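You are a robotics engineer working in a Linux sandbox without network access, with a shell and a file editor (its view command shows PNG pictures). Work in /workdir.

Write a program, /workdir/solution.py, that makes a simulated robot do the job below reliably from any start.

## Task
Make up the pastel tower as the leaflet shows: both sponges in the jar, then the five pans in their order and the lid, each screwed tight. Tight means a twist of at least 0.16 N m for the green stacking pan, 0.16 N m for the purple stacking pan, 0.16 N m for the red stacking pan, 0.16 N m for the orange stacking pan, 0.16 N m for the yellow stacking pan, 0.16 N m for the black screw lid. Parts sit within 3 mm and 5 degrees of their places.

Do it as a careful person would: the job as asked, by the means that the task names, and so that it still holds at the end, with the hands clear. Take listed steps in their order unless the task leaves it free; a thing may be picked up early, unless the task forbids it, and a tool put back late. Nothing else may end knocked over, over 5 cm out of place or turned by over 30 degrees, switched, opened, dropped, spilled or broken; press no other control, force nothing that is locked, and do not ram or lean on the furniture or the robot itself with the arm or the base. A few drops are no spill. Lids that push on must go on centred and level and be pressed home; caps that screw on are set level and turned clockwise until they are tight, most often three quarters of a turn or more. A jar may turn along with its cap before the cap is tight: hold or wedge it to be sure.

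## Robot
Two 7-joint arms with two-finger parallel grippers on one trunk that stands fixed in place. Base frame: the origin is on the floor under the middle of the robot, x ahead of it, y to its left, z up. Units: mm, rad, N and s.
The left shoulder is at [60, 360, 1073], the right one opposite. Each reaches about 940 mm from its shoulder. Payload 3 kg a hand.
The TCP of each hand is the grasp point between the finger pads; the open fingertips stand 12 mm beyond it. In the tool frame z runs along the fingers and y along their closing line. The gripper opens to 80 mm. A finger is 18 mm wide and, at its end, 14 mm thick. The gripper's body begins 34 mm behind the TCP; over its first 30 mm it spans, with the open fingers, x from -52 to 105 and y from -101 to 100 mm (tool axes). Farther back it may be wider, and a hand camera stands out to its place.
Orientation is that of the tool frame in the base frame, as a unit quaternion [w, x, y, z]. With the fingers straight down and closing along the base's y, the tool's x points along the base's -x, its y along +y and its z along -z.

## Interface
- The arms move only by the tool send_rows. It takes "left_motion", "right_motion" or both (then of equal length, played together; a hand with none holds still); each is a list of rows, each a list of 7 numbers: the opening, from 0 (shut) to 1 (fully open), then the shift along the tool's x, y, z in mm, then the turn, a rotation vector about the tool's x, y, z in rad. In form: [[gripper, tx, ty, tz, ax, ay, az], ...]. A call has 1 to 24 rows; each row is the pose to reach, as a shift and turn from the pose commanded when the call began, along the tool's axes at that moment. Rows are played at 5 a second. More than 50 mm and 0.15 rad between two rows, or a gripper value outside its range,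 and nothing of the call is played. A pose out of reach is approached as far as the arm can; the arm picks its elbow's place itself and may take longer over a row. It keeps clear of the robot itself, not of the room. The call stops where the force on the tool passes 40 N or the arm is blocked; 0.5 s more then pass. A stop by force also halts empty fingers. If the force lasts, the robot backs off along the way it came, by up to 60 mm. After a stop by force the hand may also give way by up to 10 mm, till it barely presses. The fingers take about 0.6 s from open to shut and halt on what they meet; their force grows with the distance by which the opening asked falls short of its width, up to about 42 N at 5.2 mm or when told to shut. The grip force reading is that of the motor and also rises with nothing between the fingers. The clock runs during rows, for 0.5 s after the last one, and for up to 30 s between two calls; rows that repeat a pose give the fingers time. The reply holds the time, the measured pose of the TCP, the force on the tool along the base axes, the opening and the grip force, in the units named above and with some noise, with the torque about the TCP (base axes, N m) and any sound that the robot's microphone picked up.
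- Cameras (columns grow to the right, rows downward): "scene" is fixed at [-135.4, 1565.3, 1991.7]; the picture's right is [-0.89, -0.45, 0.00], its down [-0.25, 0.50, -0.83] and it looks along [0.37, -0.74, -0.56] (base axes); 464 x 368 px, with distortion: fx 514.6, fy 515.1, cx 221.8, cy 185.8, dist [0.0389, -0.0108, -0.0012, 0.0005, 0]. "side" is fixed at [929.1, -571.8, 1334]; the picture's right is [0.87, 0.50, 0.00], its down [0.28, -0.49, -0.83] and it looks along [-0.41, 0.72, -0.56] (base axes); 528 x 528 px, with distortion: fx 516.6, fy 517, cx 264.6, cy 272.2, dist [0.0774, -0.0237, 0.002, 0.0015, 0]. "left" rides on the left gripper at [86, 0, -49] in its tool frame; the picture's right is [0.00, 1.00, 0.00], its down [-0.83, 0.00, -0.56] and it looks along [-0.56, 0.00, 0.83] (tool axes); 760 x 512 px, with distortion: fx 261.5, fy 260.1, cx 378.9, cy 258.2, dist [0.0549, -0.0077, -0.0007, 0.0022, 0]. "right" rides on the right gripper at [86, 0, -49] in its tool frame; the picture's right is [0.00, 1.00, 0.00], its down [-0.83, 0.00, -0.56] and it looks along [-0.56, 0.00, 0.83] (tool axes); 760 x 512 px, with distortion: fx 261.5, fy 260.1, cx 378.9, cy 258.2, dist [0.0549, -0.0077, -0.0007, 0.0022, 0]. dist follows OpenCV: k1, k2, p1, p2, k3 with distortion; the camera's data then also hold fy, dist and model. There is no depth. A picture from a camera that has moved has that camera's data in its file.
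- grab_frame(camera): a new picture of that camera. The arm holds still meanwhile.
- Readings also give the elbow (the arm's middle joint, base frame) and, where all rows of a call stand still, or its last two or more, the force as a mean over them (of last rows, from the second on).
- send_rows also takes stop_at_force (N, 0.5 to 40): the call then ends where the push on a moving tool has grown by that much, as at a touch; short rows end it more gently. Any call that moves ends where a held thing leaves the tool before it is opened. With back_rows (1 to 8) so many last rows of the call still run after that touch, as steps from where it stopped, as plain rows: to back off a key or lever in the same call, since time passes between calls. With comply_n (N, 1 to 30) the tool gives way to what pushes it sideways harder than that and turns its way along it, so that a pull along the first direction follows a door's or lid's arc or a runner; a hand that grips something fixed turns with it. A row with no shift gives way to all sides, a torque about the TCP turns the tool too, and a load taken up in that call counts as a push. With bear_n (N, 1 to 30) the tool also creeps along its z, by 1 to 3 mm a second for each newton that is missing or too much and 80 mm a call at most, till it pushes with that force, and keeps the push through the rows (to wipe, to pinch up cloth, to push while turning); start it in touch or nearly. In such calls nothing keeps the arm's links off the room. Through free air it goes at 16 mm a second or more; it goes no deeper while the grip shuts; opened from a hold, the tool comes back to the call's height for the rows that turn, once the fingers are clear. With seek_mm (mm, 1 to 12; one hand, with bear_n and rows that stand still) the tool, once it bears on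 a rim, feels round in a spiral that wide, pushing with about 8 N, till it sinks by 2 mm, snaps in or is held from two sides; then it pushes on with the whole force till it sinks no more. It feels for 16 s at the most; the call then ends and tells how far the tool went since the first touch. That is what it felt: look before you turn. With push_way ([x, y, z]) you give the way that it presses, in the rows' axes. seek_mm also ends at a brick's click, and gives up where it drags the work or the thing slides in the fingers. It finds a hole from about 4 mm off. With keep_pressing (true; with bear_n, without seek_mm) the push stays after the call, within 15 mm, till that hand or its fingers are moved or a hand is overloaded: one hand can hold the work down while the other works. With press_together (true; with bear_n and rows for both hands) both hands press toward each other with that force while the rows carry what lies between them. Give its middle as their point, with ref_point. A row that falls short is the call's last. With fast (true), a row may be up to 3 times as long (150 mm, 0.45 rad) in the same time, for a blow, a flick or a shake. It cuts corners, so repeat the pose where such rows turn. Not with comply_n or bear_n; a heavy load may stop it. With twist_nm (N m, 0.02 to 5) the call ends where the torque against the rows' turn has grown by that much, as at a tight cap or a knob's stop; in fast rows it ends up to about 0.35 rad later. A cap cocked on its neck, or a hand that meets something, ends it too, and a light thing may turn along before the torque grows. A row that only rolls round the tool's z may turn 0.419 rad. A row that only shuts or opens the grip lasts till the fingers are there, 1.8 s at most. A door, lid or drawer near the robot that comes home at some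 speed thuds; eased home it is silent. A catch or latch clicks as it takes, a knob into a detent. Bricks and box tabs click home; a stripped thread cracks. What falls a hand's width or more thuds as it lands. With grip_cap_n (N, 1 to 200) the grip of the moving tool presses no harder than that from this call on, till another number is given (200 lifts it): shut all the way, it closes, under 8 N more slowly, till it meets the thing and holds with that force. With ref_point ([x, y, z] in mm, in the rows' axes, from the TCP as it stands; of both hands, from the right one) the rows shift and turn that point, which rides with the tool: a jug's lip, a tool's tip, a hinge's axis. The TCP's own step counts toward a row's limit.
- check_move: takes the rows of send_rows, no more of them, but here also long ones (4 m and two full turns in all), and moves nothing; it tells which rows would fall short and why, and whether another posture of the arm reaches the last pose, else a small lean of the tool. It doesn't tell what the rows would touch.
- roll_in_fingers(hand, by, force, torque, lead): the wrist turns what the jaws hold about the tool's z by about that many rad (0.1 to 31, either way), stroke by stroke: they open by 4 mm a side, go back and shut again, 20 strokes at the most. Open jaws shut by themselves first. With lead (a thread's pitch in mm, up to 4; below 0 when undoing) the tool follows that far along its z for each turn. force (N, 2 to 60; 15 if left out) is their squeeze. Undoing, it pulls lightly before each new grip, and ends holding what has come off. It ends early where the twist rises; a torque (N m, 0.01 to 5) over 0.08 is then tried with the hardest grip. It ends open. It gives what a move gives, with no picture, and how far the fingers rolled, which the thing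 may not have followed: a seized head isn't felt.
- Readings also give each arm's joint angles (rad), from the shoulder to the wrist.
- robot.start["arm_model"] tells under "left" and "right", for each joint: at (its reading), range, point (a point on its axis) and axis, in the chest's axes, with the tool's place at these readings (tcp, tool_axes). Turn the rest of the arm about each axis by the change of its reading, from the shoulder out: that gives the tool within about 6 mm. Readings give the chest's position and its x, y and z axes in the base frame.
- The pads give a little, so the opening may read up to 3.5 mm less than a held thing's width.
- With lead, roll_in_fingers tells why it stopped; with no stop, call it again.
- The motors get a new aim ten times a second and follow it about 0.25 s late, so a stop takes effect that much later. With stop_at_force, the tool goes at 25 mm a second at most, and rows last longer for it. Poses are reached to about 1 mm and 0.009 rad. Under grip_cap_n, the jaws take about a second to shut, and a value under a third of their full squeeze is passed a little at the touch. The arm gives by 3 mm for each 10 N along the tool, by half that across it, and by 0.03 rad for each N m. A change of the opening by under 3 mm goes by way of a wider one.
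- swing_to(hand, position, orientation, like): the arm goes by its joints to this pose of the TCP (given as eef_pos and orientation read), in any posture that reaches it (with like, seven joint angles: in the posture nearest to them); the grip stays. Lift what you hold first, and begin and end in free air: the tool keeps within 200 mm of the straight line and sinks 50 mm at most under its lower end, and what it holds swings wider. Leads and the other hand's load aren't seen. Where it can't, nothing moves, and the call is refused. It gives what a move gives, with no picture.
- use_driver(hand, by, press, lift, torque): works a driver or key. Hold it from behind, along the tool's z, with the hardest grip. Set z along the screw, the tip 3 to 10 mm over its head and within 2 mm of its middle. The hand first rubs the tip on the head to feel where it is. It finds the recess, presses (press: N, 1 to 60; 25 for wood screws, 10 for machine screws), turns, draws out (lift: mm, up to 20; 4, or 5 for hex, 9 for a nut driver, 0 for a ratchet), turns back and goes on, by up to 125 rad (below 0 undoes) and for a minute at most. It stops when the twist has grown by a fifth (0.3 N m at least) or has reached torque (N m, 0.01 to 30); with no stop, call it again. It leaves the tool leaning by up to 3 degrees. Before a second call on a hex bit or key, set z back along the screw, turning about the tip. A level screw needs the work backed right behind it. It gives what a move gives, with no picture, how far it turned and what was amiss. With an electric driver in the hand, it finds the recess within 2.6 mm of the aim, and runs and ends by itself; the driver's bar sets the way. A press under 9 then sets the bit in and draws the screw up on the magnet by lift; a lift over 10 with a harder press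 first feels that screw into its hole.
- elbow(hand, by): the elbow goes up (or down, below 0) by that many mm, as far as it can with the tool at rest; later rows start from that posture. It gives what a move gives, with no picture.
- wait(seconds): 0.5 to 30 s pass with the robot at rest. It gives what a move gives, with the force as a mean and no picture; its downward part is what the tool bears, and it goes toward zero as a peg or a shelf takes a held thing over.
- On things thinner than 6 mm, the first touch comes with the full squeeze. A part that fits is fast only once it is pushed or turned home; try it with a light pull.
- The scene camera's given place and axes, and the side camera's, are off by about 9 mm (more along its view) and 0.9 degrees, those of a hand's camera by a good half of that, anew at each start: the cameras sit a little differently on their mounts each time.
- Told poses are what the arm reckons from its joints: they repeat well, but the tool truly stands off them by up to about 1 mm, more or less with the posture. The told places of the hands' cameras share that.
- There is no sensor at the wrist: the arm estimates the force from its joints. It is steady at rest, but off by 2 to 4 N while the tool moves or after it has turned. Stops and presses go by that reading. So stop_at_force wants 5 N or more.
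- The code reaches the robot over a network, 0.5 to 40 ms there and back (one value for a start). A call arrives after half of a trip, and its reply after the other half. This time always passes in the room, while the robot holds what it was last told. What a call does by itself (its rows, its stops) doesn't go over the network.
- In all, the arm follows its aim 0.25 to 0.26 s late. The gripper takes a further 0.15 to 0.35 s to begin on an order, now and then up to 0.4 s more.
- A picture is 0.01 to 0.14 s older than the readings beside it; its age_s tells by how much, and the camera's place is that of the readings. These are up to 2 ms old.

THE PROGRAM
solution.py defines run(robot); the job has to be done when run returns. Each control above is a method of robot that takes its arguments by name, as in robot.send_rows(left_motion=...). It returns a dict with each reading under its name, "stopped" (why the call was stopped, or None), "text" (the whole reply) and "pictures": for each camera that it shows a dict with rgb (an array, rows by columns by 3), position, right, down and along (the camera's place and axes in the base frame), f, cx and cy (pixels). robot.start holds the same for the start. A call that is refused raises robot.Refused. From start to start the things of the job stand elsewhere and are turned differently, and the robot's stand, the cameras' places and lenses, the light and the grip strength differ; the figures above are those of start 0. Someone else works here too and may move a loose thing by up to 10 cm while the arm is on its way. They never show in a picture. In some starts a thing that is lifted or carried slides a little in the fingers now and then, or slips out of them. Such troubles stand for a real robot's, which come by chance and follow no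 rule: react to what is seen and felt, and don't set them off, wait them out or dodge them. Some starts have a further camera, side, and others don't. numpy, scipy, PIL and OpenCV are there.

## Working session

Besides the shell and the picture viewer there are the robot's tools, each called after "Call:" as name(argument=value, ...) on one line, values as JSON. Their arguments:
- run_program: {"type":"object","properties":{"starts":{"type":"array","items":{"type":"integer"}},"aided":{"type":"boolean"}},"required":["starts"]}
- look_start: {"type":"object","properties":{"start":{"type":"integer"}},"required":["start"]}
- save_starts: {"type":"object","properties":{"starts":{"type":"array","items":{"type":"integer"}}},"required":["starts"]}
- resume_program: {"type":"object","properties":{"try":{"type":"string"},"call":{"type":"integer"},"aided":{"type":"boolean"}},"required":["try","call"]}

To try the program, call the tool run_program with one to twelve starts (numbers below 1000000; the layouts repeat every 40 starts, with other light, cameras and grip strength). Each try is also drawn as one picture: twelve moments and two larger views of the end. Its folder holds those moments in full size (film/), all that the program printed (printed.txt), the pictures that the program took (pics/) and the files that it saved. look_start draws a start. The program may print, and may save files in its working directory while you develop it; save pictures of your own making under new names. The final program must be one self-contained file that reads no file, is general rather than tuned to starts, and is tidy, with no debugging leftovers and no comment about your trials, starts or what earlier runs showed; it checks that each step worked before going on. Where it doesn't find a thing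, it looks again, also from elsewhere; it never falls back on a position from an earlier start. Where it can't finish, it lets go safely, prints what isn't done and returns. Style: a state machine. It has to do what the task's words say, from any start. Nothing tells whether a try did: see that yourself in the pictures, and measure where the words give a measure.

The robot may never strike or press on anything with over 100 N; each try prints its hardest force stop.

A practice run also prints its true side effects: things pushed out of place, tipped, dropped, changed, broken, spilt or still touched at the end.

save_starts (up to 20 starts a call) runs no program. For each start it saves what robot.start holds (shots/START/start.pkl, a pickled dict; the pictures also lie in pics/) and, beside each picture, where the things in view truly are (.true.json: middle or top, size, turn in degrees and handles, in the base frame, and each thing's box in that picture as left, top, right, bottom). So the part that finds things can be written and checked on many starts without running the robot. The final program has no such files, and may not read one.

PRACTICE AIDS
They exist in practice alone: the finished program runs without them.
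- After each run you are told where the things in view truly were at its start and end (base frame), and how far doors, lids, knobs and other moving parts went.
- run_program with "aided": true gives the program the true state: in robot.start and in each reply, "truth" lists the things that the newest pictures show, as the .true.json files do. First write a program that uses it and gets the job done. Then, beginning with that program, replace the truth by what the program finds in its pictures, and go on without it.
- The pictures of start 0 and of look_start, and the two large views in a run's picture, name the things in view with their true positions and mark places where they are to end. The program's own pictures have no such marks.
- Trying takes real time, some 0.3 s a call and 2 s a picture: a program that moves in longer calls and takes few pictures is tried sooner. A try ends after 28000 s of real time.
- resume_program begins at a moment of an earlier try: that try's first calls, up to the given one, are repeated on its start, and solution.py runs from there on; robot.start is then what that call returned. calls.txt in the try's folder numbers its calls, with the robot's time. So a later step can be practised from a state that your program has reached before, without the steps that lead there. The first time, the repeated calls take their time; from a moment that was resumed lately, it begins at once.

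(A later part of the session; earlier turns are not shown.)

View /workdir/runs/035_start6016/film.png

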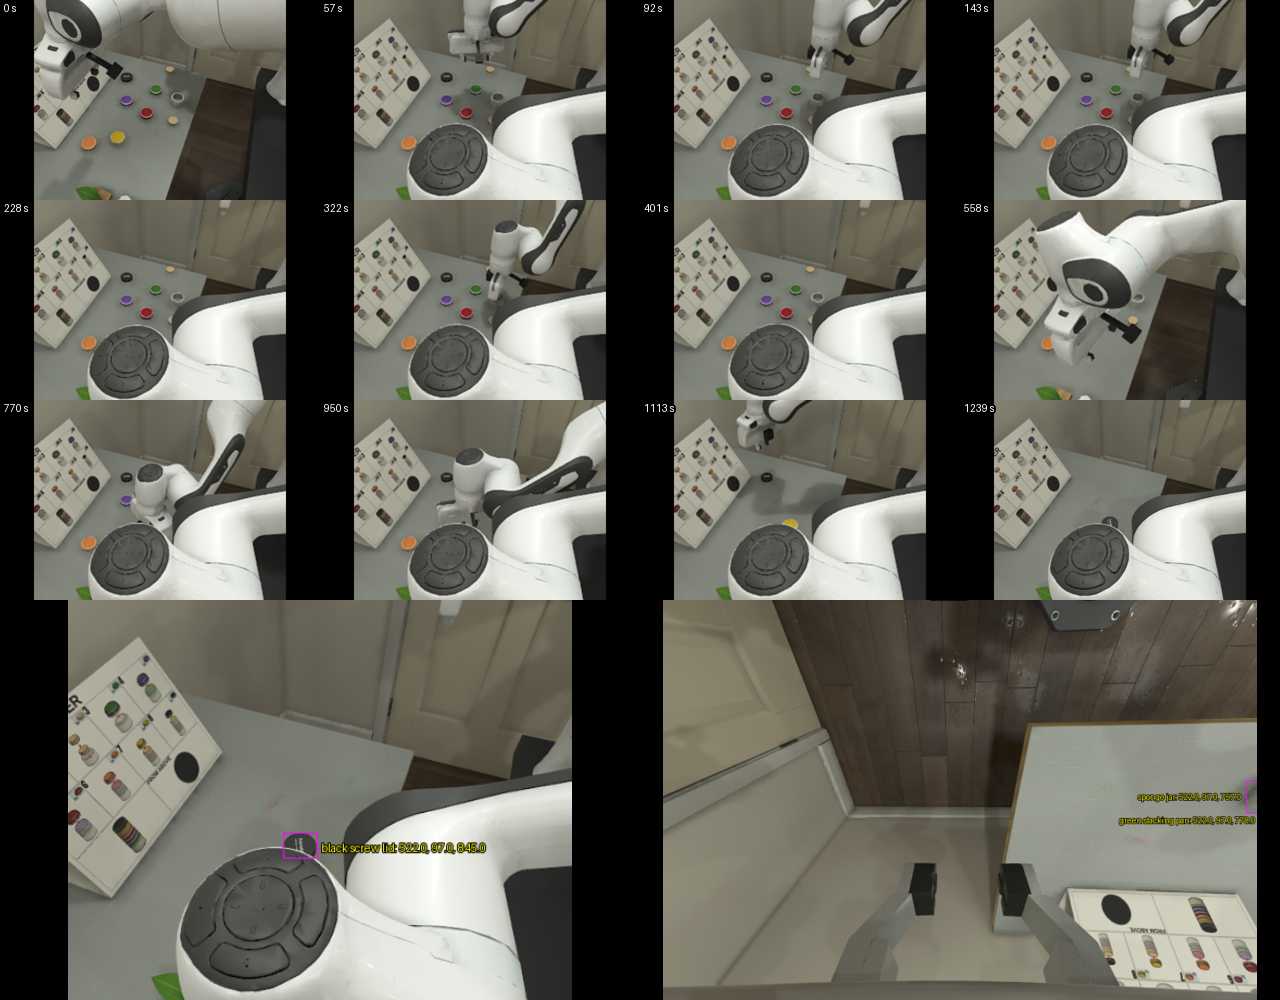

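```bash
cd /workdir && ls src dev && wc -l src/* && cat build.sh && cat src/a_head.py src/b_*.py
```

```text
dev:
arm.py
around.sh
c1.py
e1.py
e2.py
e3.py
e4.py
e5.py
e6.py
e7.py
e8.py
e9.py
fall.py
fall2.py
fall3.py
fallpic.py
fallpic2.py
geo.py
harness.py
inhand.py
joints.py
landed.py
lay.py
lib.py
mont.py
o1.py
seats.py
show.py
strokes.py
sub.py
t1.py
t2.py
t3.py
t4.py
t5.py
vt.py
x1.py
x2.py
x_drop.py
x_odd.py

src:
a_head.py
b_vision.py
c_arm.py
d_room.py
e_job.py
  104 src/a_head.py
  224 src/b_vision.py
  194 src/c_arm.py
  200 src/d_room.py
  691 src/e_job.py
 1413 total
#!/bin/bash
# ./build.sh final | dev [extra.py]
cd /workdir
cat src/a_head.py src/b_vision.py src/c_arm.py src/d_room.py src/e_job.py > /tmp/final.py
if [ "$1" = final ]; then cp /tmp/final.py solution.py; else
{ cat /tmp/final.py; echo "_SAVE=${SAVE:-False}"; echo "_STATES='survey calibrate choose feel_face lift_off pick put_down bring drop_sponge count_sponges seat lower_tower tighten recover search turn_over inspect finish'.split()"; echo "def _pre(job): pass"; cat dev/harness.py; [ -n "$2" ] && cat $2; } > solution.py; fi
python -m py_compile solution.py && wc -l solution.py
"""Makes up the pastel tower: two sponges in the jar, five pans and the lid screwed on tight.

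Lengths are in mm, angles in rad, forces in N; places are in the robot's base frame.
"""
from collections import Counter
from dataclasses import dataclass
from enum import Enum
from functools import cached_property

import cv2
import numpy as np
from scipy import ndimage
from scipy.optimize import least_squares
from scipy.spatial.transform import Rotation

TABLE_Z = 740.0
AREA = np.array([[300.0, -560.0], [1080.0, 620.0]])  # the part of the room that is mapped
DOWN = np.diag([-1.0, 1.0, -1.0])                    # the tool's axes with the fingers straight down
TIP = 12.0                                           # from the TCP to the fingertips
FULL_OPENING = 80.0
LEAST_HOLD = 8.0                                     # fingers that shut farther hold nothing

JAR_FLOOR = 4.0
NECK = 5.7          # how deep a part covers the one under it
NECK_RADIUS = 25.2
PASTEL_RADIUS = 22.9
THREAD_PITCH = 2.4  # the thread runs for one turn
SEAT_PRESS = 10.0
DRIVE_PRESS = 31.0  # with this press the table holds the jar against about 0.24 N m
DRIVE_OPENING = 32.0  # the fingertips then stand well inside a part's rim


class Setback(Exception):
    """A step did not work out; the job goes on from a fresh look."""


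@dataclass(frozen=True)
class Circle:
    """A round edge on a part's top; sign is 1 where the picture is stronger inside it than outside.

    Where the edge is the outline of a wall, it lies lower by drop on the camera's side.
    """
    radius: float
    sign: int = 1
    drop: float = 0.0


@dataclass(frozen=True)
class Kind:
    """A round part: its size, its tint against the table's, its edges and their least contrast."""
    name: str
    radius: float
    height: float
    tint: tuple
    circles: tuple
    contrast: float


def pan(colour, tint):
    return Kind(f"{colour} pan", 28.0, 19.7, tint, (Circle(PASTEL_RADIUS),), 0.12)


JAR = Kind("jar", 28.0, 34.0, None, (Circle(21.2, -1), Circle(NECK_RADIUS)), 0.05)
SPONGE = Kind("sponge", 19.25, 14.0, (0.14, 0.21), (Circle(18.9, 1, 14.0),), 0.2)
LID = Kind("lid", 28.0, 13.0, None, (Circle(27.4, -1, 13.0),), 0.12)
PANS = (pan("green", (-0.46, 0.66)), pan("purple", (0.30, -0.63)), pan("red", (1.23, -0.13)),
        pan("orange", (0.47, 0.58)), pan("yellow", (0.15, 1.25)))
KINDS = (JAR, SPONGE, *PANS, LID)


def turn(vector):
    return Rotation.from_rotvec(vector).as_matrix()


def attitude(yaw, tilt=0.0):
    """The tool's axes; a tilt above zero swings the fingertips towards the camera's side."""
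    return turn([0, 0, yaw]) @ turn([0, tilt, 0]) @ DOWN


def at(xy, z):
    return np.array([xy[0], xy[1], z], float)


def gap(a, b):
    """Level distance between places."""
    return np.linalg.norm(np.asarray(a)[..., :2] - np.asarray(b)[..., :2], axis=-1)


def grid(low, high, step):
    """Level places from low to high, as an array of x by y by 2."""
    return np.stack(np.meshgrid(*[np.arange(a, b + step / 2, step) for a, b in zip(low, high)],
                                indexing="ij"), -1)


def ring(count):
    """Level unit vectors, evenly spread."""
    angles = np.linspace(0, 2 * np.pi, count, endpoint=False)
    return np.column_stack([np.cos(angles), np.sin(angles)])


def lifted(xy, z):
    return np.concatenate([xy, np.full(xy.shape[:-1] + (1,), float(z))], -1)


# ---------------------------------------------------------------- seeing

class Camera:
    """What is learnt about a hand's camera: its mount's error and the table's colour in it."""

    def __init__(self):
        self.mount = np.zeros(6)
        self.table_colour = None
        self.tracks = []
        self.exact = False

    def calibrate(self, groups):
        """Sets the mount so that the sightings of each group, all of one resting part, agree."""
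        for group in (group for group in groups if len(group) > 1):
            self.tracks.append((np.array([s.view.told_eye for s in group]),
                                np.array([s.view.told_axes for s in group]),
                                np.array([(s.top - s.view.eye) @ s.view.axes for s in group]),
                                group[0].top[2]))

        def misfit(mount):
            errors = [mount / [5.0, 5.0, 10.0, 0.012, 0.012, 0.012]]
            for eyes, axes, sights, z in self.tracks:
                eyes = eyes + axes @ mount[:3]
                rays = np.einsum("nij,nj->ni", axes, sights @ turn(mount[3:]).T)
                places = (eyes + rays * ((z - eyes[:, 2]) / rays[:, 2])[:, None])[:, :2]
                doubt = 0.1 + (np.linalg.norm(sights, axis=1, keepdims=True) / 500) ** 2
                middle = np.sum(places / doubt ** 2, 0) / np.sum(1 / doubt ** 2)
                errors.append(((places - middle) / doubt).ravel())
            return np.concatenate(errors)

        self.mount = least_squares(misfit, self.mount, loss="soft_l1", x_scale=[1] * 3 + [0.003] * 3).x


@dataclass
class Sighting:
    """A part seen in a view: the middle of its top at the assumed height, by how much its radius
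    seemed too large there, and the share of its edges that were found."""
    kind: Kind
    view: "View"
    top: np.ndarray
    swell: float
    support: float


class View:
    """A picture of a hand's camera, with the means to measure round parts in it."""

    def __init__(self, picture, camera, tcp, tool_axes, width):
        self.picture, self.camera = picture, camera
        self.told_eye = np.array(picture["position"], float)
        self.told_axes = np.column_stack([picture[key] for key in ("right", "down", "along")])
        self.rgb = cv2.GaussianBlur(picture["rgb"].astype(np.float32), (0, 0), 0.7)
        self.clear = np.ones(self.rgb.shape[:2], np.float32)
        margin = 1.5 if camera.mount.any() else 8.0
        for side in (-1, 1):
            finger = [(x * (9 + margin), side * (width / 2 + y), z)
                      for x in (-1, 1) for y, z in ((-margin, 12 + margin), (15 + margin, 12 + margin),
                                                    (-margin, -14), (10, -34), (32 + margin, -34))]
            outline = self.project(tcp + np.array(finger) @ tool_axes.T)
            cv2.fillConvexPoly(self.clear, cv2.convexHull(outline.astype(np.int32)), 0)

    @property
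    def eye(self):
        return self.told_eye + self.told_axes @ self.camera.mount[:3]

    @property
    def axes(self):
        return self.told_axes @ turn(self.camera.mount[3:])

    def project(self, points):
        local = (points - self.eye) @ self.axes
        x, y = np.moveaxis(local[..., :2] / np.maximum(local[..., 2:], 1e-3), -1, 0)
        k1, k2, p1, p2, k3 = self.picture["dist"]
        r2 = np.minimum(x * x + y * y, 4.5)
        scale = 1 + r2 * (k1 + r2 * (k2 + r2 * k3))
        u = self.picture["f"] * (x * scale + 2 * p1 * x * y + p2 * (r2 + 2 * x * x))
        v = self.picture["fy"] * (y * scale + 2 * p2 * x * y + p1 * (r2 + 2 * y * y))
        pixels = np.stack([u + self.picture["cx"], v + self.picture["cy"]], -1)
        return np.where(local[..., 2:] > 1, np.clip(pixels, -2000, 2000), -2000).astype(np.float32)

    def sample(self, image, points):
        """The image's values at a two-dimensional array of points, and which of them are in sight."""
        pixels = self.project(points)
        return (cv2.remap(image, pixels, None, cv2.INTER_LINEAR),
                cv2.remap(self.clear, pixels, None, cv2.INTER_LINEAR) > 0.99)

    @cached_property
    def shades(self):
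        """Each pixel's lightness, tint and nearest kind; lightness and tint are zero for the table."""
        level = np.log((self.rgb + 4) / (self.camera.table_colour + 4)).astype(np.float32)
        tint = -np.diff(level, axis=-1)
        return level.mean(-1), tint, nearest_tint(tint)

    def channel(self, kind):
        """The image in which this kind's edges stand out."""
        lightness, tint, _ = self.shades
        if kind.tint is None:
            return lightness
        if kind is SPONGE:
            return tint @ np.float32(kind.tint) / np.float32(np.dot(kind.tint, kind.tint))
        colour = np.exp(-np.cumsum([0, *kind.tint]))
        colour = (colour - colour.mean()) / colour.max()
        return self.rgb @ np.float32(colour / (colour @ colour) / self.camera.table_colour)

    def patch(self, kind):
        """How surely each pixel has the kind's colour, from 0 to 1, also where a gloss makes it pale."""
        lightness, tint, nearest = self.shades
        if kind is LID:
            return ndimage.grey_closing(np.clip(-3.5 * (lightness + 0.3), 0, 1) * (nearest == 0), 7)
        if kind is SPONGE:
            return np.float32(nearest == TINTED.index(kind))
        hue = kind.tint / np.linalg.norm(kind.tint)
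        least = 0.22 + max(hue @ SPONGE.tint, 0.05)
        return np.float32(tint @ hue > np.maximum(0.96 * np.linalg.norm(tint, axis=-1), least))

    def edge_points(self, kind, top, swells):
        """Points on a part's circles, their outward normals and their edges' signs."""
        normals, edges = lifted(ring(64), 0), []
        for circle, swell in zip(kind.circles, swells):
            edge = top + (circle.radius + swell) * normals
            edge[np.sum(normals * (self.eye - edge), axis=1) > 0, 2] -= circle.drop
            edges.append(edge)
        signs = np.repeat([circle.sign for circle in kind.circles], len(normals))
        return np.concatenate(edges), np.tile(normals, (len(edges), 1)), signs

    def measure(self, kind, guess, leeway=5.0):
        """Fits the kind's circles to the picture's edges near the guessed middle of its top."""
        image = self.channel(kind)
        pixel = np.linalg.norm(guess - self.eye) / self.picture["f"]
        span = max(0.9, 1.3 * pixel)
        swells = np.zeros(len(kind.circles))
        points, normals, signs = self.edge_points(kind, guess, swells)
        shifts = lifted(grid([-leeway] * 2, [leeway] * 2, 1.0).reshape(-1, 1, 2), 0)
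        inner, inner_seen = self.sample(image, points + shifts - span * normals)
        outer, outer_seen = self.sample(image, points + shifts + span * normals)
        steps = np.clip((inner - outer) * signs, -kind.contrast, 4 * kind.contrast)
        top = guess + shifts[np.argmax((steps * inner_seen * outer_seen).sum(1)), 0]
        design = np.column_stack([normals[:, :2], np.repeat(np.eye(len(swells)), 64, axis=0)])
        for window, give in ((10, 1.0), (7, 0.6), (5, 0.4), (5, 0.4)):
            points = self.edge_points(kind, top, swells)[0]
            offsets = np.arange(-window - 4, window + 5) * span / 4
            profile, seen = self.sample(image, points[:, None] + offsets[:, None] * normals[:, None])
            steps = (profile[:, :-8] - profile[:, 8:]) * signs[:, None]
            peak = steps.max(1)
            weights = np.maximum(steps - 0.8 * peak[:, None], 0) + 1e-9
            found = weights @ offsets[4:-4] / weights.sum(1)
            usable = seen.all(1) & (peak > kind.contrast)
            change, tolerance = np.zeros(design.shape[1]), max(give, 0.6 * pixel)
            for _ in range(5):
                weight = usable / (1 + ((found - design @ change) / tolerance) ** 2) ** 2
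                change = np.linalg.solve(design.T * weight @ design + 0.05 * np.eye(len(change)),
                                         design.T * weight @ found)
            top, swells = top + at(change, 0), swells + change[2:]
        agreeing = usable & (np.abs(found - design @ change) < 1.5 * tolerance)
        support = agreeing.sum() / max(seen.all(1).sum(), 0.7 * len(points))
        plausible = np.abs(swells).max() < 2.5 and self.looks_like(kind, top)
        return Sighting(kind, self, top, swells.mean(), support if plausible else 0.0)

    def ring_shade(self, top, radii):
        """The lightness of a level ring and the kind whose tint it has; None for grey."""
        points = top + lifted(np.multiply.outer(radii, ring(32)), 0)
        (lightness, _), (tint, seen) = (self.sample(image, points) for image in self.shades[:2])
        if not seen.any():
            return 0.0, None
        return np.median(lightness[seen]), TINTED[nearest_tint(np.median(tint[seen], 0))]

    def looks_like(self, kind, top):
        """Whether the top at this place has the kind's colours."""
        lightness, tinted = self.ring_shade(top, (6, 12, 15))
        if kind is JAR:
            rim, rim_tinted = self.ring_shade(top, (22.5, 23.5))
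            return tinted in (None, SPONGE) and rim_tinted is None and rim > -0.4 and lightness > -1.1
        if kind is LID:
            lightness, tinted = self.ring_shade(top, (18, 21, 24))
            return tinted is None and lightness < -0.25
        return tinted is kind

    def search(self, kind, low, high, z):
        """All sightings of a kind with its top near the height z, within a level box, best first."""
        step = 2.0
        points = lifted(grid(np.subtract(low, 40), np.add(high, 40), step), z)
        lightness, _, nearest = self.shades
        if kind.tint is None:
            image = lightness if kind is JAR else -lightness
        else:
            image = (nearest == TINTED.index(kind)).astype(np.float32)
        plan, seen = self.sample(image, points)
        around = grid([-40] * 2, [40] * 2, step)
        radii = gap(around, [0, 0])
        quarters = [around @ way >= 0.7 * radii for way in ([1, 0], [0, 1], [-1, 0], [0, -1])]

        def ring_mean(inner, outer, part=True):
            band = ((radii >= inner) & (radii <= outer) & part).astype(np.float32)
            weight = cv2.filter2D(seen.astype(np.float32), -1, band)
            return cv2.filter2D(plan * seen, -1, band) / np.maximum(weight, 0.3 * band.sum())

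        if kind is JAR:
            score = np.min([ring_mean(21.5, 25, q) - ring_mean(14, 19, q) for q in quarters], 0)
        else:
            beyond = [ring_mean(kind.radius + 5, kind.radius + 11, q) for q in quarters]
            score = ring_mean(kind.radius - 16, kind.radius - 4) - np.sort(beyond, 0)[-2:].mean(0)
        score[~seen] = 0
        sightings = []
        for _ in range(12 if kind.tint is None else 5):
            peak = np.unravel_index(np.argmax(score), score.shape)
            if score[peak] < (0.03 if kind is JAR else 0.1):
                break
            score[gap(points, points[peak]) < 30] = 0
            sighting = self.measure(kind, points[peak], 6.0)
            place = sighting.top[:2]
            if sighting.support > 0.65 and np.all((place > low) & (place < high)):
                sightings.append(sighting)
        return sorted(sightings, key=lambda sighting: -sighting.support)


TINTED = (None, SPONGE, *PANS)


def nearest_tint(tint):
    """Index in TINTED of the kind whose tint is nearest; 0 is grey."""
    tints = np.array([(0, 0)] + [kind.tint for kind in TINTED[1:]], np.float32)
    return np.argmin(np.sum((tint[..., None, :] - tints) ** 2, -1), -1)
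```

```bash
cd /workdir && cat src/c_arm.py src/d_room.py
```

```text
# ---------------------------------------------------------------- moving

class Arm:
    """One arm, led by poses of position, yaw and tilt; the yaw counts on past half a turn."""

    def __init__(self, robot, name):
        self.robot, self.name = robot, name
        self.side = 1 if name == "left" else -1
        self.shoulder = np.array([60.0, 360.0 * self.side, 1073.0])
        self.reading = robot.start
        self.camera = Camera()
        self.opening = FULL_OPENING
        self.tilt = 0.0

    def read(self, key):
        return np.array(self.reading[f"{self.name}_{key}"], float)

    @property
    def position(self):
        return self.read("eef_pos")

    @property
    def axes(self):
        return Rotation.from_quat(np.roll(self.read("orientation"), -1)).as_matrix()

    @property
    def width(self):
        return float(self.read("gripper_width"))

    @property
    def yaw(self):
        closing_line = self.axes[:, 1]
        yaw = np.arctan2(-closing_line[0], closing_line[1])
        rough = self.bearing(self.position) + self.side * self.read("joint angles")[6]
        return yaw + 2 * np.pi * np.round((rough - yaw) / (2 * np.pi))

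    @property
    def push(self):
        """The upward force on the tool, as a mean where the last call gave one."""
        return self.read("mean force" if f"{self.name}_mean force" in self.reading else "ft_force")[2]

    def bearing(self, place):
        return np.arctan2(place[1] - self.shoulder[1], place[0] - self.shoulder[0])

    def yaw_range(self, place):
        """The least and greatest yaw that the last joint allows over a place."""
        return np.sort(self.bearing(place) + self.side * np.array([-3.4, 1.85]))

    def forearm(self, position, yaw, tilt):
        """Points along the middle of the forearm, from the wrist back, with the arm stretched out."""
        fingers = attitude(yaw, tilt)[:, 2]
        flange = position - 207.0 * fingers
        back = self.shoulder - flange - ((self.shoulder - flange) @ fingers) * fingers
        wrist = flange + 88.0 * back / np.linalg.norm(back)
        return np.linspace(wrist, wrist + 0.4 * (self.shoulder - wrist), 8)

    def spare_reach(self, position, yaw=0.0, tilt=0.0):
        """How far the arm is from being stretched out at a pose."""
        fingers = attitude(yaw, tilt)[:, 2]
        to_shoulder = self.shoulder - (position - 207.0 * fingers)
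        along = to_shoulder @ fingers
        across = np.sqrt(np.sum(to_shoulder ** 2, -1) - along ** 2)
        return 719.0 - np.hypot(along, across - 88.0)

    def send(self, rows, **options):
        """Plays rows of shift and turn with the present opening. Gives why they were stopped, if so."""
        motion = [[self.opening / FULL_OPENING, *map(float, row)] for row in rows]
        try:
            self.reading = self.robot.send_rows(**{f"{self.name}_motion": motion}, **options)
        except self.robot.Refused as refusal:
            raise Setback(f"a move was refused: {refusal}") from refusal
        if "out of reach" in self.reading["text"] and not self.reading["stopped"]:
            raise Setback(f"the {self.name} hand fell short of its pose")
        return self.reading["stopped"]

    def play(self, rows, **options):
        """Plays rows that must run to their end."""
        stopped = self.send(rows, **options)
        if stopped:
            raise Setback(stopped)

    def follow(self, poses, step=45.0, hold=0):
        """Goes through free air by way of poses; a repeated pose keeps a corner from being cut."""
        start, start_axes = self.position, self.axes
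        lean = Rotation.from_matrix(turn([0, 0, -self.yaw]) @ start_axes @ DOWN).as_rotvec()
        path = [np.array([*start, self.yaw, *lean])]
        for position, yaw, tilt in poses:
            change = np.array([*position, yaw, 0, tilt, 0]) - path[-1]
            count = max(np.linalg.norm(change[:3]) / step, np.linalg.norm(change[3:]) / 0.135, 1)
            path.extend(np.linspace(path[-1], path[-1] + change, int(np.ceil(count)) + 1)[1:])
        path = [(p[:3], turn([0, 0, p[3]]) @ turn(p[4:]) @ DOWN) for p in path[1:] + path[-1:] * hold]
        self.tilt = poses[-1][2]
        for first in range(0, len(path), 22):
            piece = path[first:first + 22]
            self.play([[*start_axes.T @ (position - start),
                        *Rotation.from_matrix(start_axes.T @ axes).as_rotvec()]
                       for position, axes in piece])
            start, start_axes = piece[-1]

    def try_swing(self, position, yaw=0.0, tilt=0.0, roll=0.0):
        """Goes by the joints to a pose in free air, and arrives with the elbow up and the wrist unwound.

        Tells whether the robot found a way there.
        """
        bearing = self.bearing(position)
        posture = np.array([-self.side * bearing, 0.4, 0.0, 1.8, 0.0, 0.9, self.side * (yaw - bearing)])
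        orientation = np.roll(Rotation.from_matrix(attitude(yaw, tilt) @ turn([0, 0, roll])).as_quat(), 1)
        try:
            self.reading = self.robot.swing_to(hand=self.name, position=position.tolist(),
                                               orientation=orientation.tolist(), like=posture.tolist())
        except self.robot.Refused:
            return False
        self.tilt = tilt
        if self.reading["stopped"]:
            raise Setback(self.reading["stopped"])
        return True

    def swing(self, *pose):
        """Swings to a pose, if need be by way of one in front of the shoulder."""
        stopovers = ((520, 150, 1000), (480, 300, 1020), (620, 220, 1000))
        if not (self.try_swing(*pose) or any(self.try_swing(np.multiply(stopover, [1.0, self.side, 1.0]))
                                             and self.try_swing(*pose) for stopover in stopovers)):
            raise Setback(f"the {self.name} arm finds no way to its pose")

    def move(self, position, yaw=None, tilt=None, step=45.0, hold=0):
        self.follow([(position, self.yaw if yaw is None else yaw, self.tilt if tilt is None else tilt)],
                    step, hold)

    def settle(self, position, yaw=None):
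        """Comes to rest exactly at a position nearby."""
        yaw = self.yaw if yaw is None else yaw
        for _ in range(3):
            self.move(position, yaw, step=20.0, hold=2)
            if gap(self.position, position) < 0.3 and abs(self.position[2] - position[2]) < 1.0:
                break

    def rise(self, height):
        self.move(self.position + [0, 0, height], step=25.0)

    def advance(self, distance, **options):
        """Moves along the fingers."""
        self.play([[0, 0, z, 0, 0, 0] for z in np.linspace(0, distance, 9)[1:]] + [[0, 0, distance, 0, 0, 0]],
                  **options)

    def feel_down(self, z, force=6.0, step=1.5, hold=0):
        """Sinks towards a height. Tells whether the tool met something on the way."""
        way = self.axes.T @ [0, 0, z - self.position[2]]
        count = int(np.clip(np.ceil(np.linalg.norm(way) / step), 1, 20))
        shares = [*np.arange(1, count + 1) / count, *[1.0] * hold]
        return bool(self.send([[*way * share, 0, 0, 0] for share in shares], stop_at_force=force))

    def sink(self, depth, shares):
        """Rows that bear down, and draw the tool in by as much as the load bends the arm out."""
        inward = (self.shoulder - self.position)[:2] / gap(self.shoulder, self.position)
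        way = self.axes.T @ (depth * at(0.2 * inward, -1))
        self.play([[*way * share, 0, 0, 0] for share in shares])

    def press(self, force, unloaded, limit=24.0):
        """Bears down with a force, but no deeper than a limit. Gives how deep the tool was sent."""
        depth = 0.0
        for _ in range(5):
            step = np.clip(min(0.4 * (force - self.push + unloaded), limit - depth), -4.0, 9.0)
            if abs(step) < 0.6:
                break
            self.sink(step, (0.4, 0.8, 1, 1, 1, 1, 1))
            depth += step
        return depth

    def twist(self, angle, pitch=0.0):
        """Turns clockwise about the fingers' axis and sinks by the pitch for each turn."""
        for part in np.full(int(np.ceil(angle / 2.8)), angle / np.ceil(angle / 2.8)):
            angles = np.linspace(0, part, int(np.ceil(part / 0.135)) + 1)[1:]
            self.play([[0, 0, pitch * a / (2 * np.pi), 0, 0, a] for a in angles])

    def grip(self, opening, force=200.0):
        self.opening = opening
        self.play([[0] * 6] * 2, grip_cap_n=force)

    def look(self):
        picture = self.robot.grab_frame(camera=self.name)["pictures"][self.name]
        return View(picture, self.camera, self.position, self.axes, self.width)


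def hand_points(opening):
    """Points on the underside of the hand in its own axes: the fingers, and all the rest."""
    fingers = [(x, side * (opening / 2 + y), z) for x in (-9, 0, 9) for side in (-1, 1)
               for y, z in ((0, TIP), (14, TIP), (16, -8), (26, -34))]
    slabs = (([-30, -101], [30, 101], 20.2, -34), ([-52, -28], [-38, 28], 14, -34),
             ([49, -21], [105, 21], 14, -34), ([-52, -28], [-38, 28], 14, -90),
             ([91, -21], [105, 21], 14, -70), ([-55, -55], [55, 55], 55, -130))
    body = [lifted(grid(low, high, step).reshape(-1, 2), z) for low, high, step, z in slabs]
    return np.array(fingers, float), np.concatenate(body)


# ---------------------------------------------------------------- the table and what is on it

class Lie(Enum):
    UPRIGHT = "on its foot"
    INVERTED = "upside down"
    FLAT = "on one face or the other"
    ASKEW = "leaning, on its edge or perched on the tower"


@dataclass(eq=False)
class Part:
    """A thing of the job: a loose part, or the tower, whose kind is that of its top."""
    kind: Kind
    place: np.ndarray
    foot_z: float = TABLE_Z  # the height of what it rests on
    lie: Lie = Lie.UPRIGHT
    axis: tuple = (0.0, 0.0, 1.0)
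    raised: float = 0.0      # by how much its middle is higher than if it lay flat

    @property
    def perched(self):
        return self.lie is Lie.ASKEW and self.foot_z > TABLE_Z

    @property
    def top(self):
        return at(self.place, self.foot_z + self.kind.height + 2 * self.raised)

    def distance(self, points, swell=0.0):
        """Signed distance of points from the upright cylinder that the part fills."""
        out, above = gap(points, self.place) - self.kind.radius - swell, points[..., 2] - self.top[2]
        return np.hypot(np.maximum(out, 0), np.maximum(above, 0)) + np.minimum(np.maximum(out, above), 0)


class Table:
    """Where the table is bare, and how far any point is from the other things that stand on it."""
    STEP = 4.0
    LEVELS = 76
    CLUTTER_HEIGHT = 66.0
    BOARD_SLOPE = 2.6

    def __init__(self, views, parts):
        self.views = views
        places = grid(*AREA, self.STEP)
        shades = []
        for view in views:
            (lightness, _), (tint, seen) = (view.sample(image, lifted(places, TABLE_Z + 1))
                                            for image in view.shades[:2])
            shades.append(np.ma.array(np.dstack([lightness, tint]), mask=np.dstack([~seen] * 3)))
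        shade = np.ma.median(np.ma.stack(shades), axis=0).filled(1.0)
        lightness, colourful = shade[..., 0], np.linalg.norm(shade[..., 1:], axis=-1)
        near_part = np.min([gap(places, part.place) - part.kind.radius - 0.7 * part.kind.height
                            for part in parts], 0)
        edges = ndimage.gaussian_gradient_magnitude(lightness, 0.8) > 0.045
        plain = (lightness + 2 * colourful < 0.3) & (lightness > -0.55) & (colourful < 0.065) & ~edges
        regions, _ = ndimage.label(ndimage.binary_opening(plain | (near_part < 2), iterations=2))
        bare = regions == np.argmax(np.bincount(regions[near_part < 30])[1:]) + 1
        specks, count = ndimage.label(~bare)
        bare |= np.isin(specks, np.flatnonzero(np.bincount(specks.ravel(), minlength=count) < 45))
        self.margin = ndimage.distance_transform_edt(np.pad(bare, 1), self.STEP)[1:-1, 1:-1]

        front, right = (np.argmax(bare.sum(axis) > 15) + 4 for axis in (1, 0))
        things = ~bare
        things[:front], things[:, :right] = False, False
        things = ndimage.binary_opening(things, iterations=2)
        pale = ndimage.binary_opening(things & (colourful < 0.08) & (lightness > 0.05), iterations=3)
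        boards = np.zeros(pale.shape, np.uint8)
        for outline in cv2.findContours(np.uint8(pale), cv2.RETR_EXTERNAL, cv2.CHAIN_APPROX_SIMPLE)[0]:
            if cv2.contourArea(outline) > 400:
                cv2.fillConvexPoly(boards, cv2.convexHull(outline), 1)
        boards = np.maximum.accumulate(ndimage.binary_dilation(boards, iterations=6), axis=0) & things
        heights = np.where(boards, np.cumsum(boards, axis=0) * self.STEP * self.BOARD_SLOPE,
                           things * self.CLUTTER_HEIGHT)
        solid = np.arange(self.LEVELS) * self.STEP < heights[..., None]
        self.room = (ndimage.distance_transform_edt(~solid, self.STEP)
                     - ndimage.distance_transform_edt(solid, self.STEP)).astype(np.float32)

    def look_up(self, values, points):
        cells = (points - at(AREA[0], TABLE_Z)[:values.ndim]) / self.STEP
        return ndimage.map_coordinates(values, np.moveaxis(cells, -1, 0), order=1, mode="nearest")

    def bare_around(self, places):
        """The radius of bare table, parts aside, round each place."""
        return self.look_up(self.margin, places)

    def distance(self, points):
        return self.look_up(self.room, points)


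def gather(views, kind, z, low=AREA[0], high=AREA[1], spread=22.0):
    """Sightings of a kind in several views, grouped by place, the surest group first."""
    groups = []
    for sighting in (s for view in views for s in view.search(kind, low, high, z)):
        group = next((g for g in groups if gap(g[0].top, sighting.top) < spread), None)
        if group is None:
            groups.append([sighting])
        elif group[-1].view is not sighting.view:
            group.append(sighting)
    return sorted(groups, key=lambda group: -sum(s.support ** 4 for s in group))


def middle_of(group):
    weights = [np.linalg.norm(s.top - s.view.eye) ** -4.0 for s in group]
    return np.average([s.top[:2] for s in group], 0, weights)


def shows_colour(kind, points, rays, middles, axes):
    """For each pose of a part, whether each line of sight meets it where it has its own colour."""
    offsets = points - middles[:, None]
    along, slope = np.einsum("pnk,pk->pn", offsets, axes), axes @ rays.T
    a, b = 1 - slope ** 2, np.einsum("pnk,nk->pn", offsets, rays) - along * slope
    c = np.einsum("pnk,pnk->pn", offsets, offsets) - along ** 2

    def within(radius, level):
        way = (level - kind.height / 2 - along) / slope
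        return c + way * (2 * b + way * a) < radius ** 2

    with np.errstate(all="ignore"):
        wall = kind.height / 2 + along - slope * (b + np.sqrt(b * b - a * (c - kind.radius ** 2))) / a
        if kind not in PANS:
            faces = within(kind.radius, 0) | within(kind.radius, kind.height)
            return faces | (wall > 0) & (wall < kind.height)
        shoulder = kind.height - NECK
        behind_neck = within(NECK_RADIUS, shoulder) | within(NECK_RADIUS, kind.height)
        top = within(PASTEL_RADIUS, kind.height) | within(kind.radius, shoulder) & ~behind_neck
        face = np.where(slope < 0, top, within(NECK_RADIUS, 0) & within(NECK_RADIUS, NECK))
        return face | (wall > NECK) & (wall < shoulder)


def fit_pose(views, kind, guess, tower):
    """Finds how a part lies near a guessed middle, by the patch of its colour in each view.

    Gives the overlap of the patches with those that the pose would show, the middle and the axis.
    """
    points, rays, colours = [], [], []
    for view in views:
        across = np.linalg.svd((guess - view.eye)[None])[2][1:]
        plane = grid([-42] * 2, [42] * 2, 3.5).reshape(-1, 2)
        plane = guess + plane[gap(plane, [0, 0]) < kind.radius + 14] @ across
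        ray = (plane - view.eye) / np.linalg.norm(plane - view.eye, axis=1, keepdims=True)
        colour, seen = (values[0] for values in view.sample(view.patch(kind), plane[None]))
        seen &= tower.distance(plane - np.arange(25, 180, 6.0)[:, None, None] * ray).min(0) > 1
        points, rays, colours = [*points, plane[seen]], [*rays, ray[seen]], [*colours, colour[seen]]
    points, rays, colours = (np.concatenate(values, dtype=np.float32) for values in (points, rays, colours))
    chance = np.random.default_rng(0)
    poses = np.tile([[*guess, 0, 0, 1], [*guess, 0, 0, -1]], (12, 1))
    for spread in np.geomspace(1.0, 0.04, 14):
        young = np.repeat(poses, 9, axis=0)
        young += spread * chance.normal(size=young.shape) * [8, 8, 8, 0.8, 0.8, 0.8]
        young[::9, 3:] *= -1
        poses = np.vstack([poses, young], dtype=np.float32)
        poses[:, 3:] /= np.linalg.norm(poses[:, 3:], axis=1, keepdims=True)
        shown = shows_colour(kind, points, rays, poses[:, :3], poses[:, 3:])
        shared = shown @ colours
        overlaps = shared / np.maximum(shown.sum(1) + colours.sum() - shared, 100)
        poses = poses[np.argsort(-overlaps)[:24]]
    return overlaps.max(), *poses[0].astype(float).reshape(2, 3)


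def colour_shares(views, kind, points):
    """For a grid of points, the share of the views that show a kind's colour round each."""
    colours, seen = np.array([view.sample(view.patch(kind), points) for view in views]).swapaxes(0, 1)
    return ndimage.uniform_filter((colours * seen).sum(0) / np.maximum(seen.sum(0), 2), 5)


def find_fallen(views, kind, table, tower):
    """The parts of a kind, however they lie on the table or on the tower, the surest first.

    Colours that other things had from the outset do not count, nor does a sponge that is in the jar.
    """
    places = grid(*AREA, 6.0)
    on_tower = gap(places, tower.place) < 24
    middles = np.dstack([places, np.where(on_tower, tower.top[2] + 6, TABLE_Z + 14)])
    from_outset = ndimage.maximum_filter(colour_shares(table.views, kind, middles), 3)
    shares = colour_shares(views, kind, middles) - from_outset * (table.bare_around(places) < 4)
    fits = []
    for _ in range(4):
        peak = np.unravel_index(np.argmax(shares), shares.shape)
        if shares[peak] < 0.2:
            break
        shares[(gap(places, places[peak]) < 40) & (on_tower == on_tower[peak])] = 0
        overlap, middle, axis = fit_pose(views, kind, middles[peak], tower)
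        spot = middle[None, None]
        new = table.bare_around(spot[..., :2]) > 4 or colour_shares(table.views, kind, spot) < 0.5
        if new and overlap > 0.6:
            fits.append((overlap, middle, axis))
    parts = []
    for _, middle, axis in sorted(fits, key=lambda fit: -fit[0]):
        aside = gap(middle, tower.place)
        perched = (9 if kind is SPONGE else 0) <= aside < 29 and middle[2] > tower.top[2] - 3
        on_table = aside > 25 and TABLE_Z - 5 < middle[2] < TABLE_Z + 55
        if (perched or on_table) and all(gap(middle, part.place) > 25 for part in parts):
            foot_z = tower.top[2] - 2 if perched else TABLE_Z
            raised = middle[2] - foot_z - kind.height / 2
            if perched or raised > (4 if abs(axis[2]) < 0.97 else 8):
                parts.append(Part(kind, middle[:2], foot_z, Lie.ASKEW, tuple(axis), raised))
            else:
                parts.append(Part(kind, middle[:2], lie=Lie.FLAT))
    return parts
```

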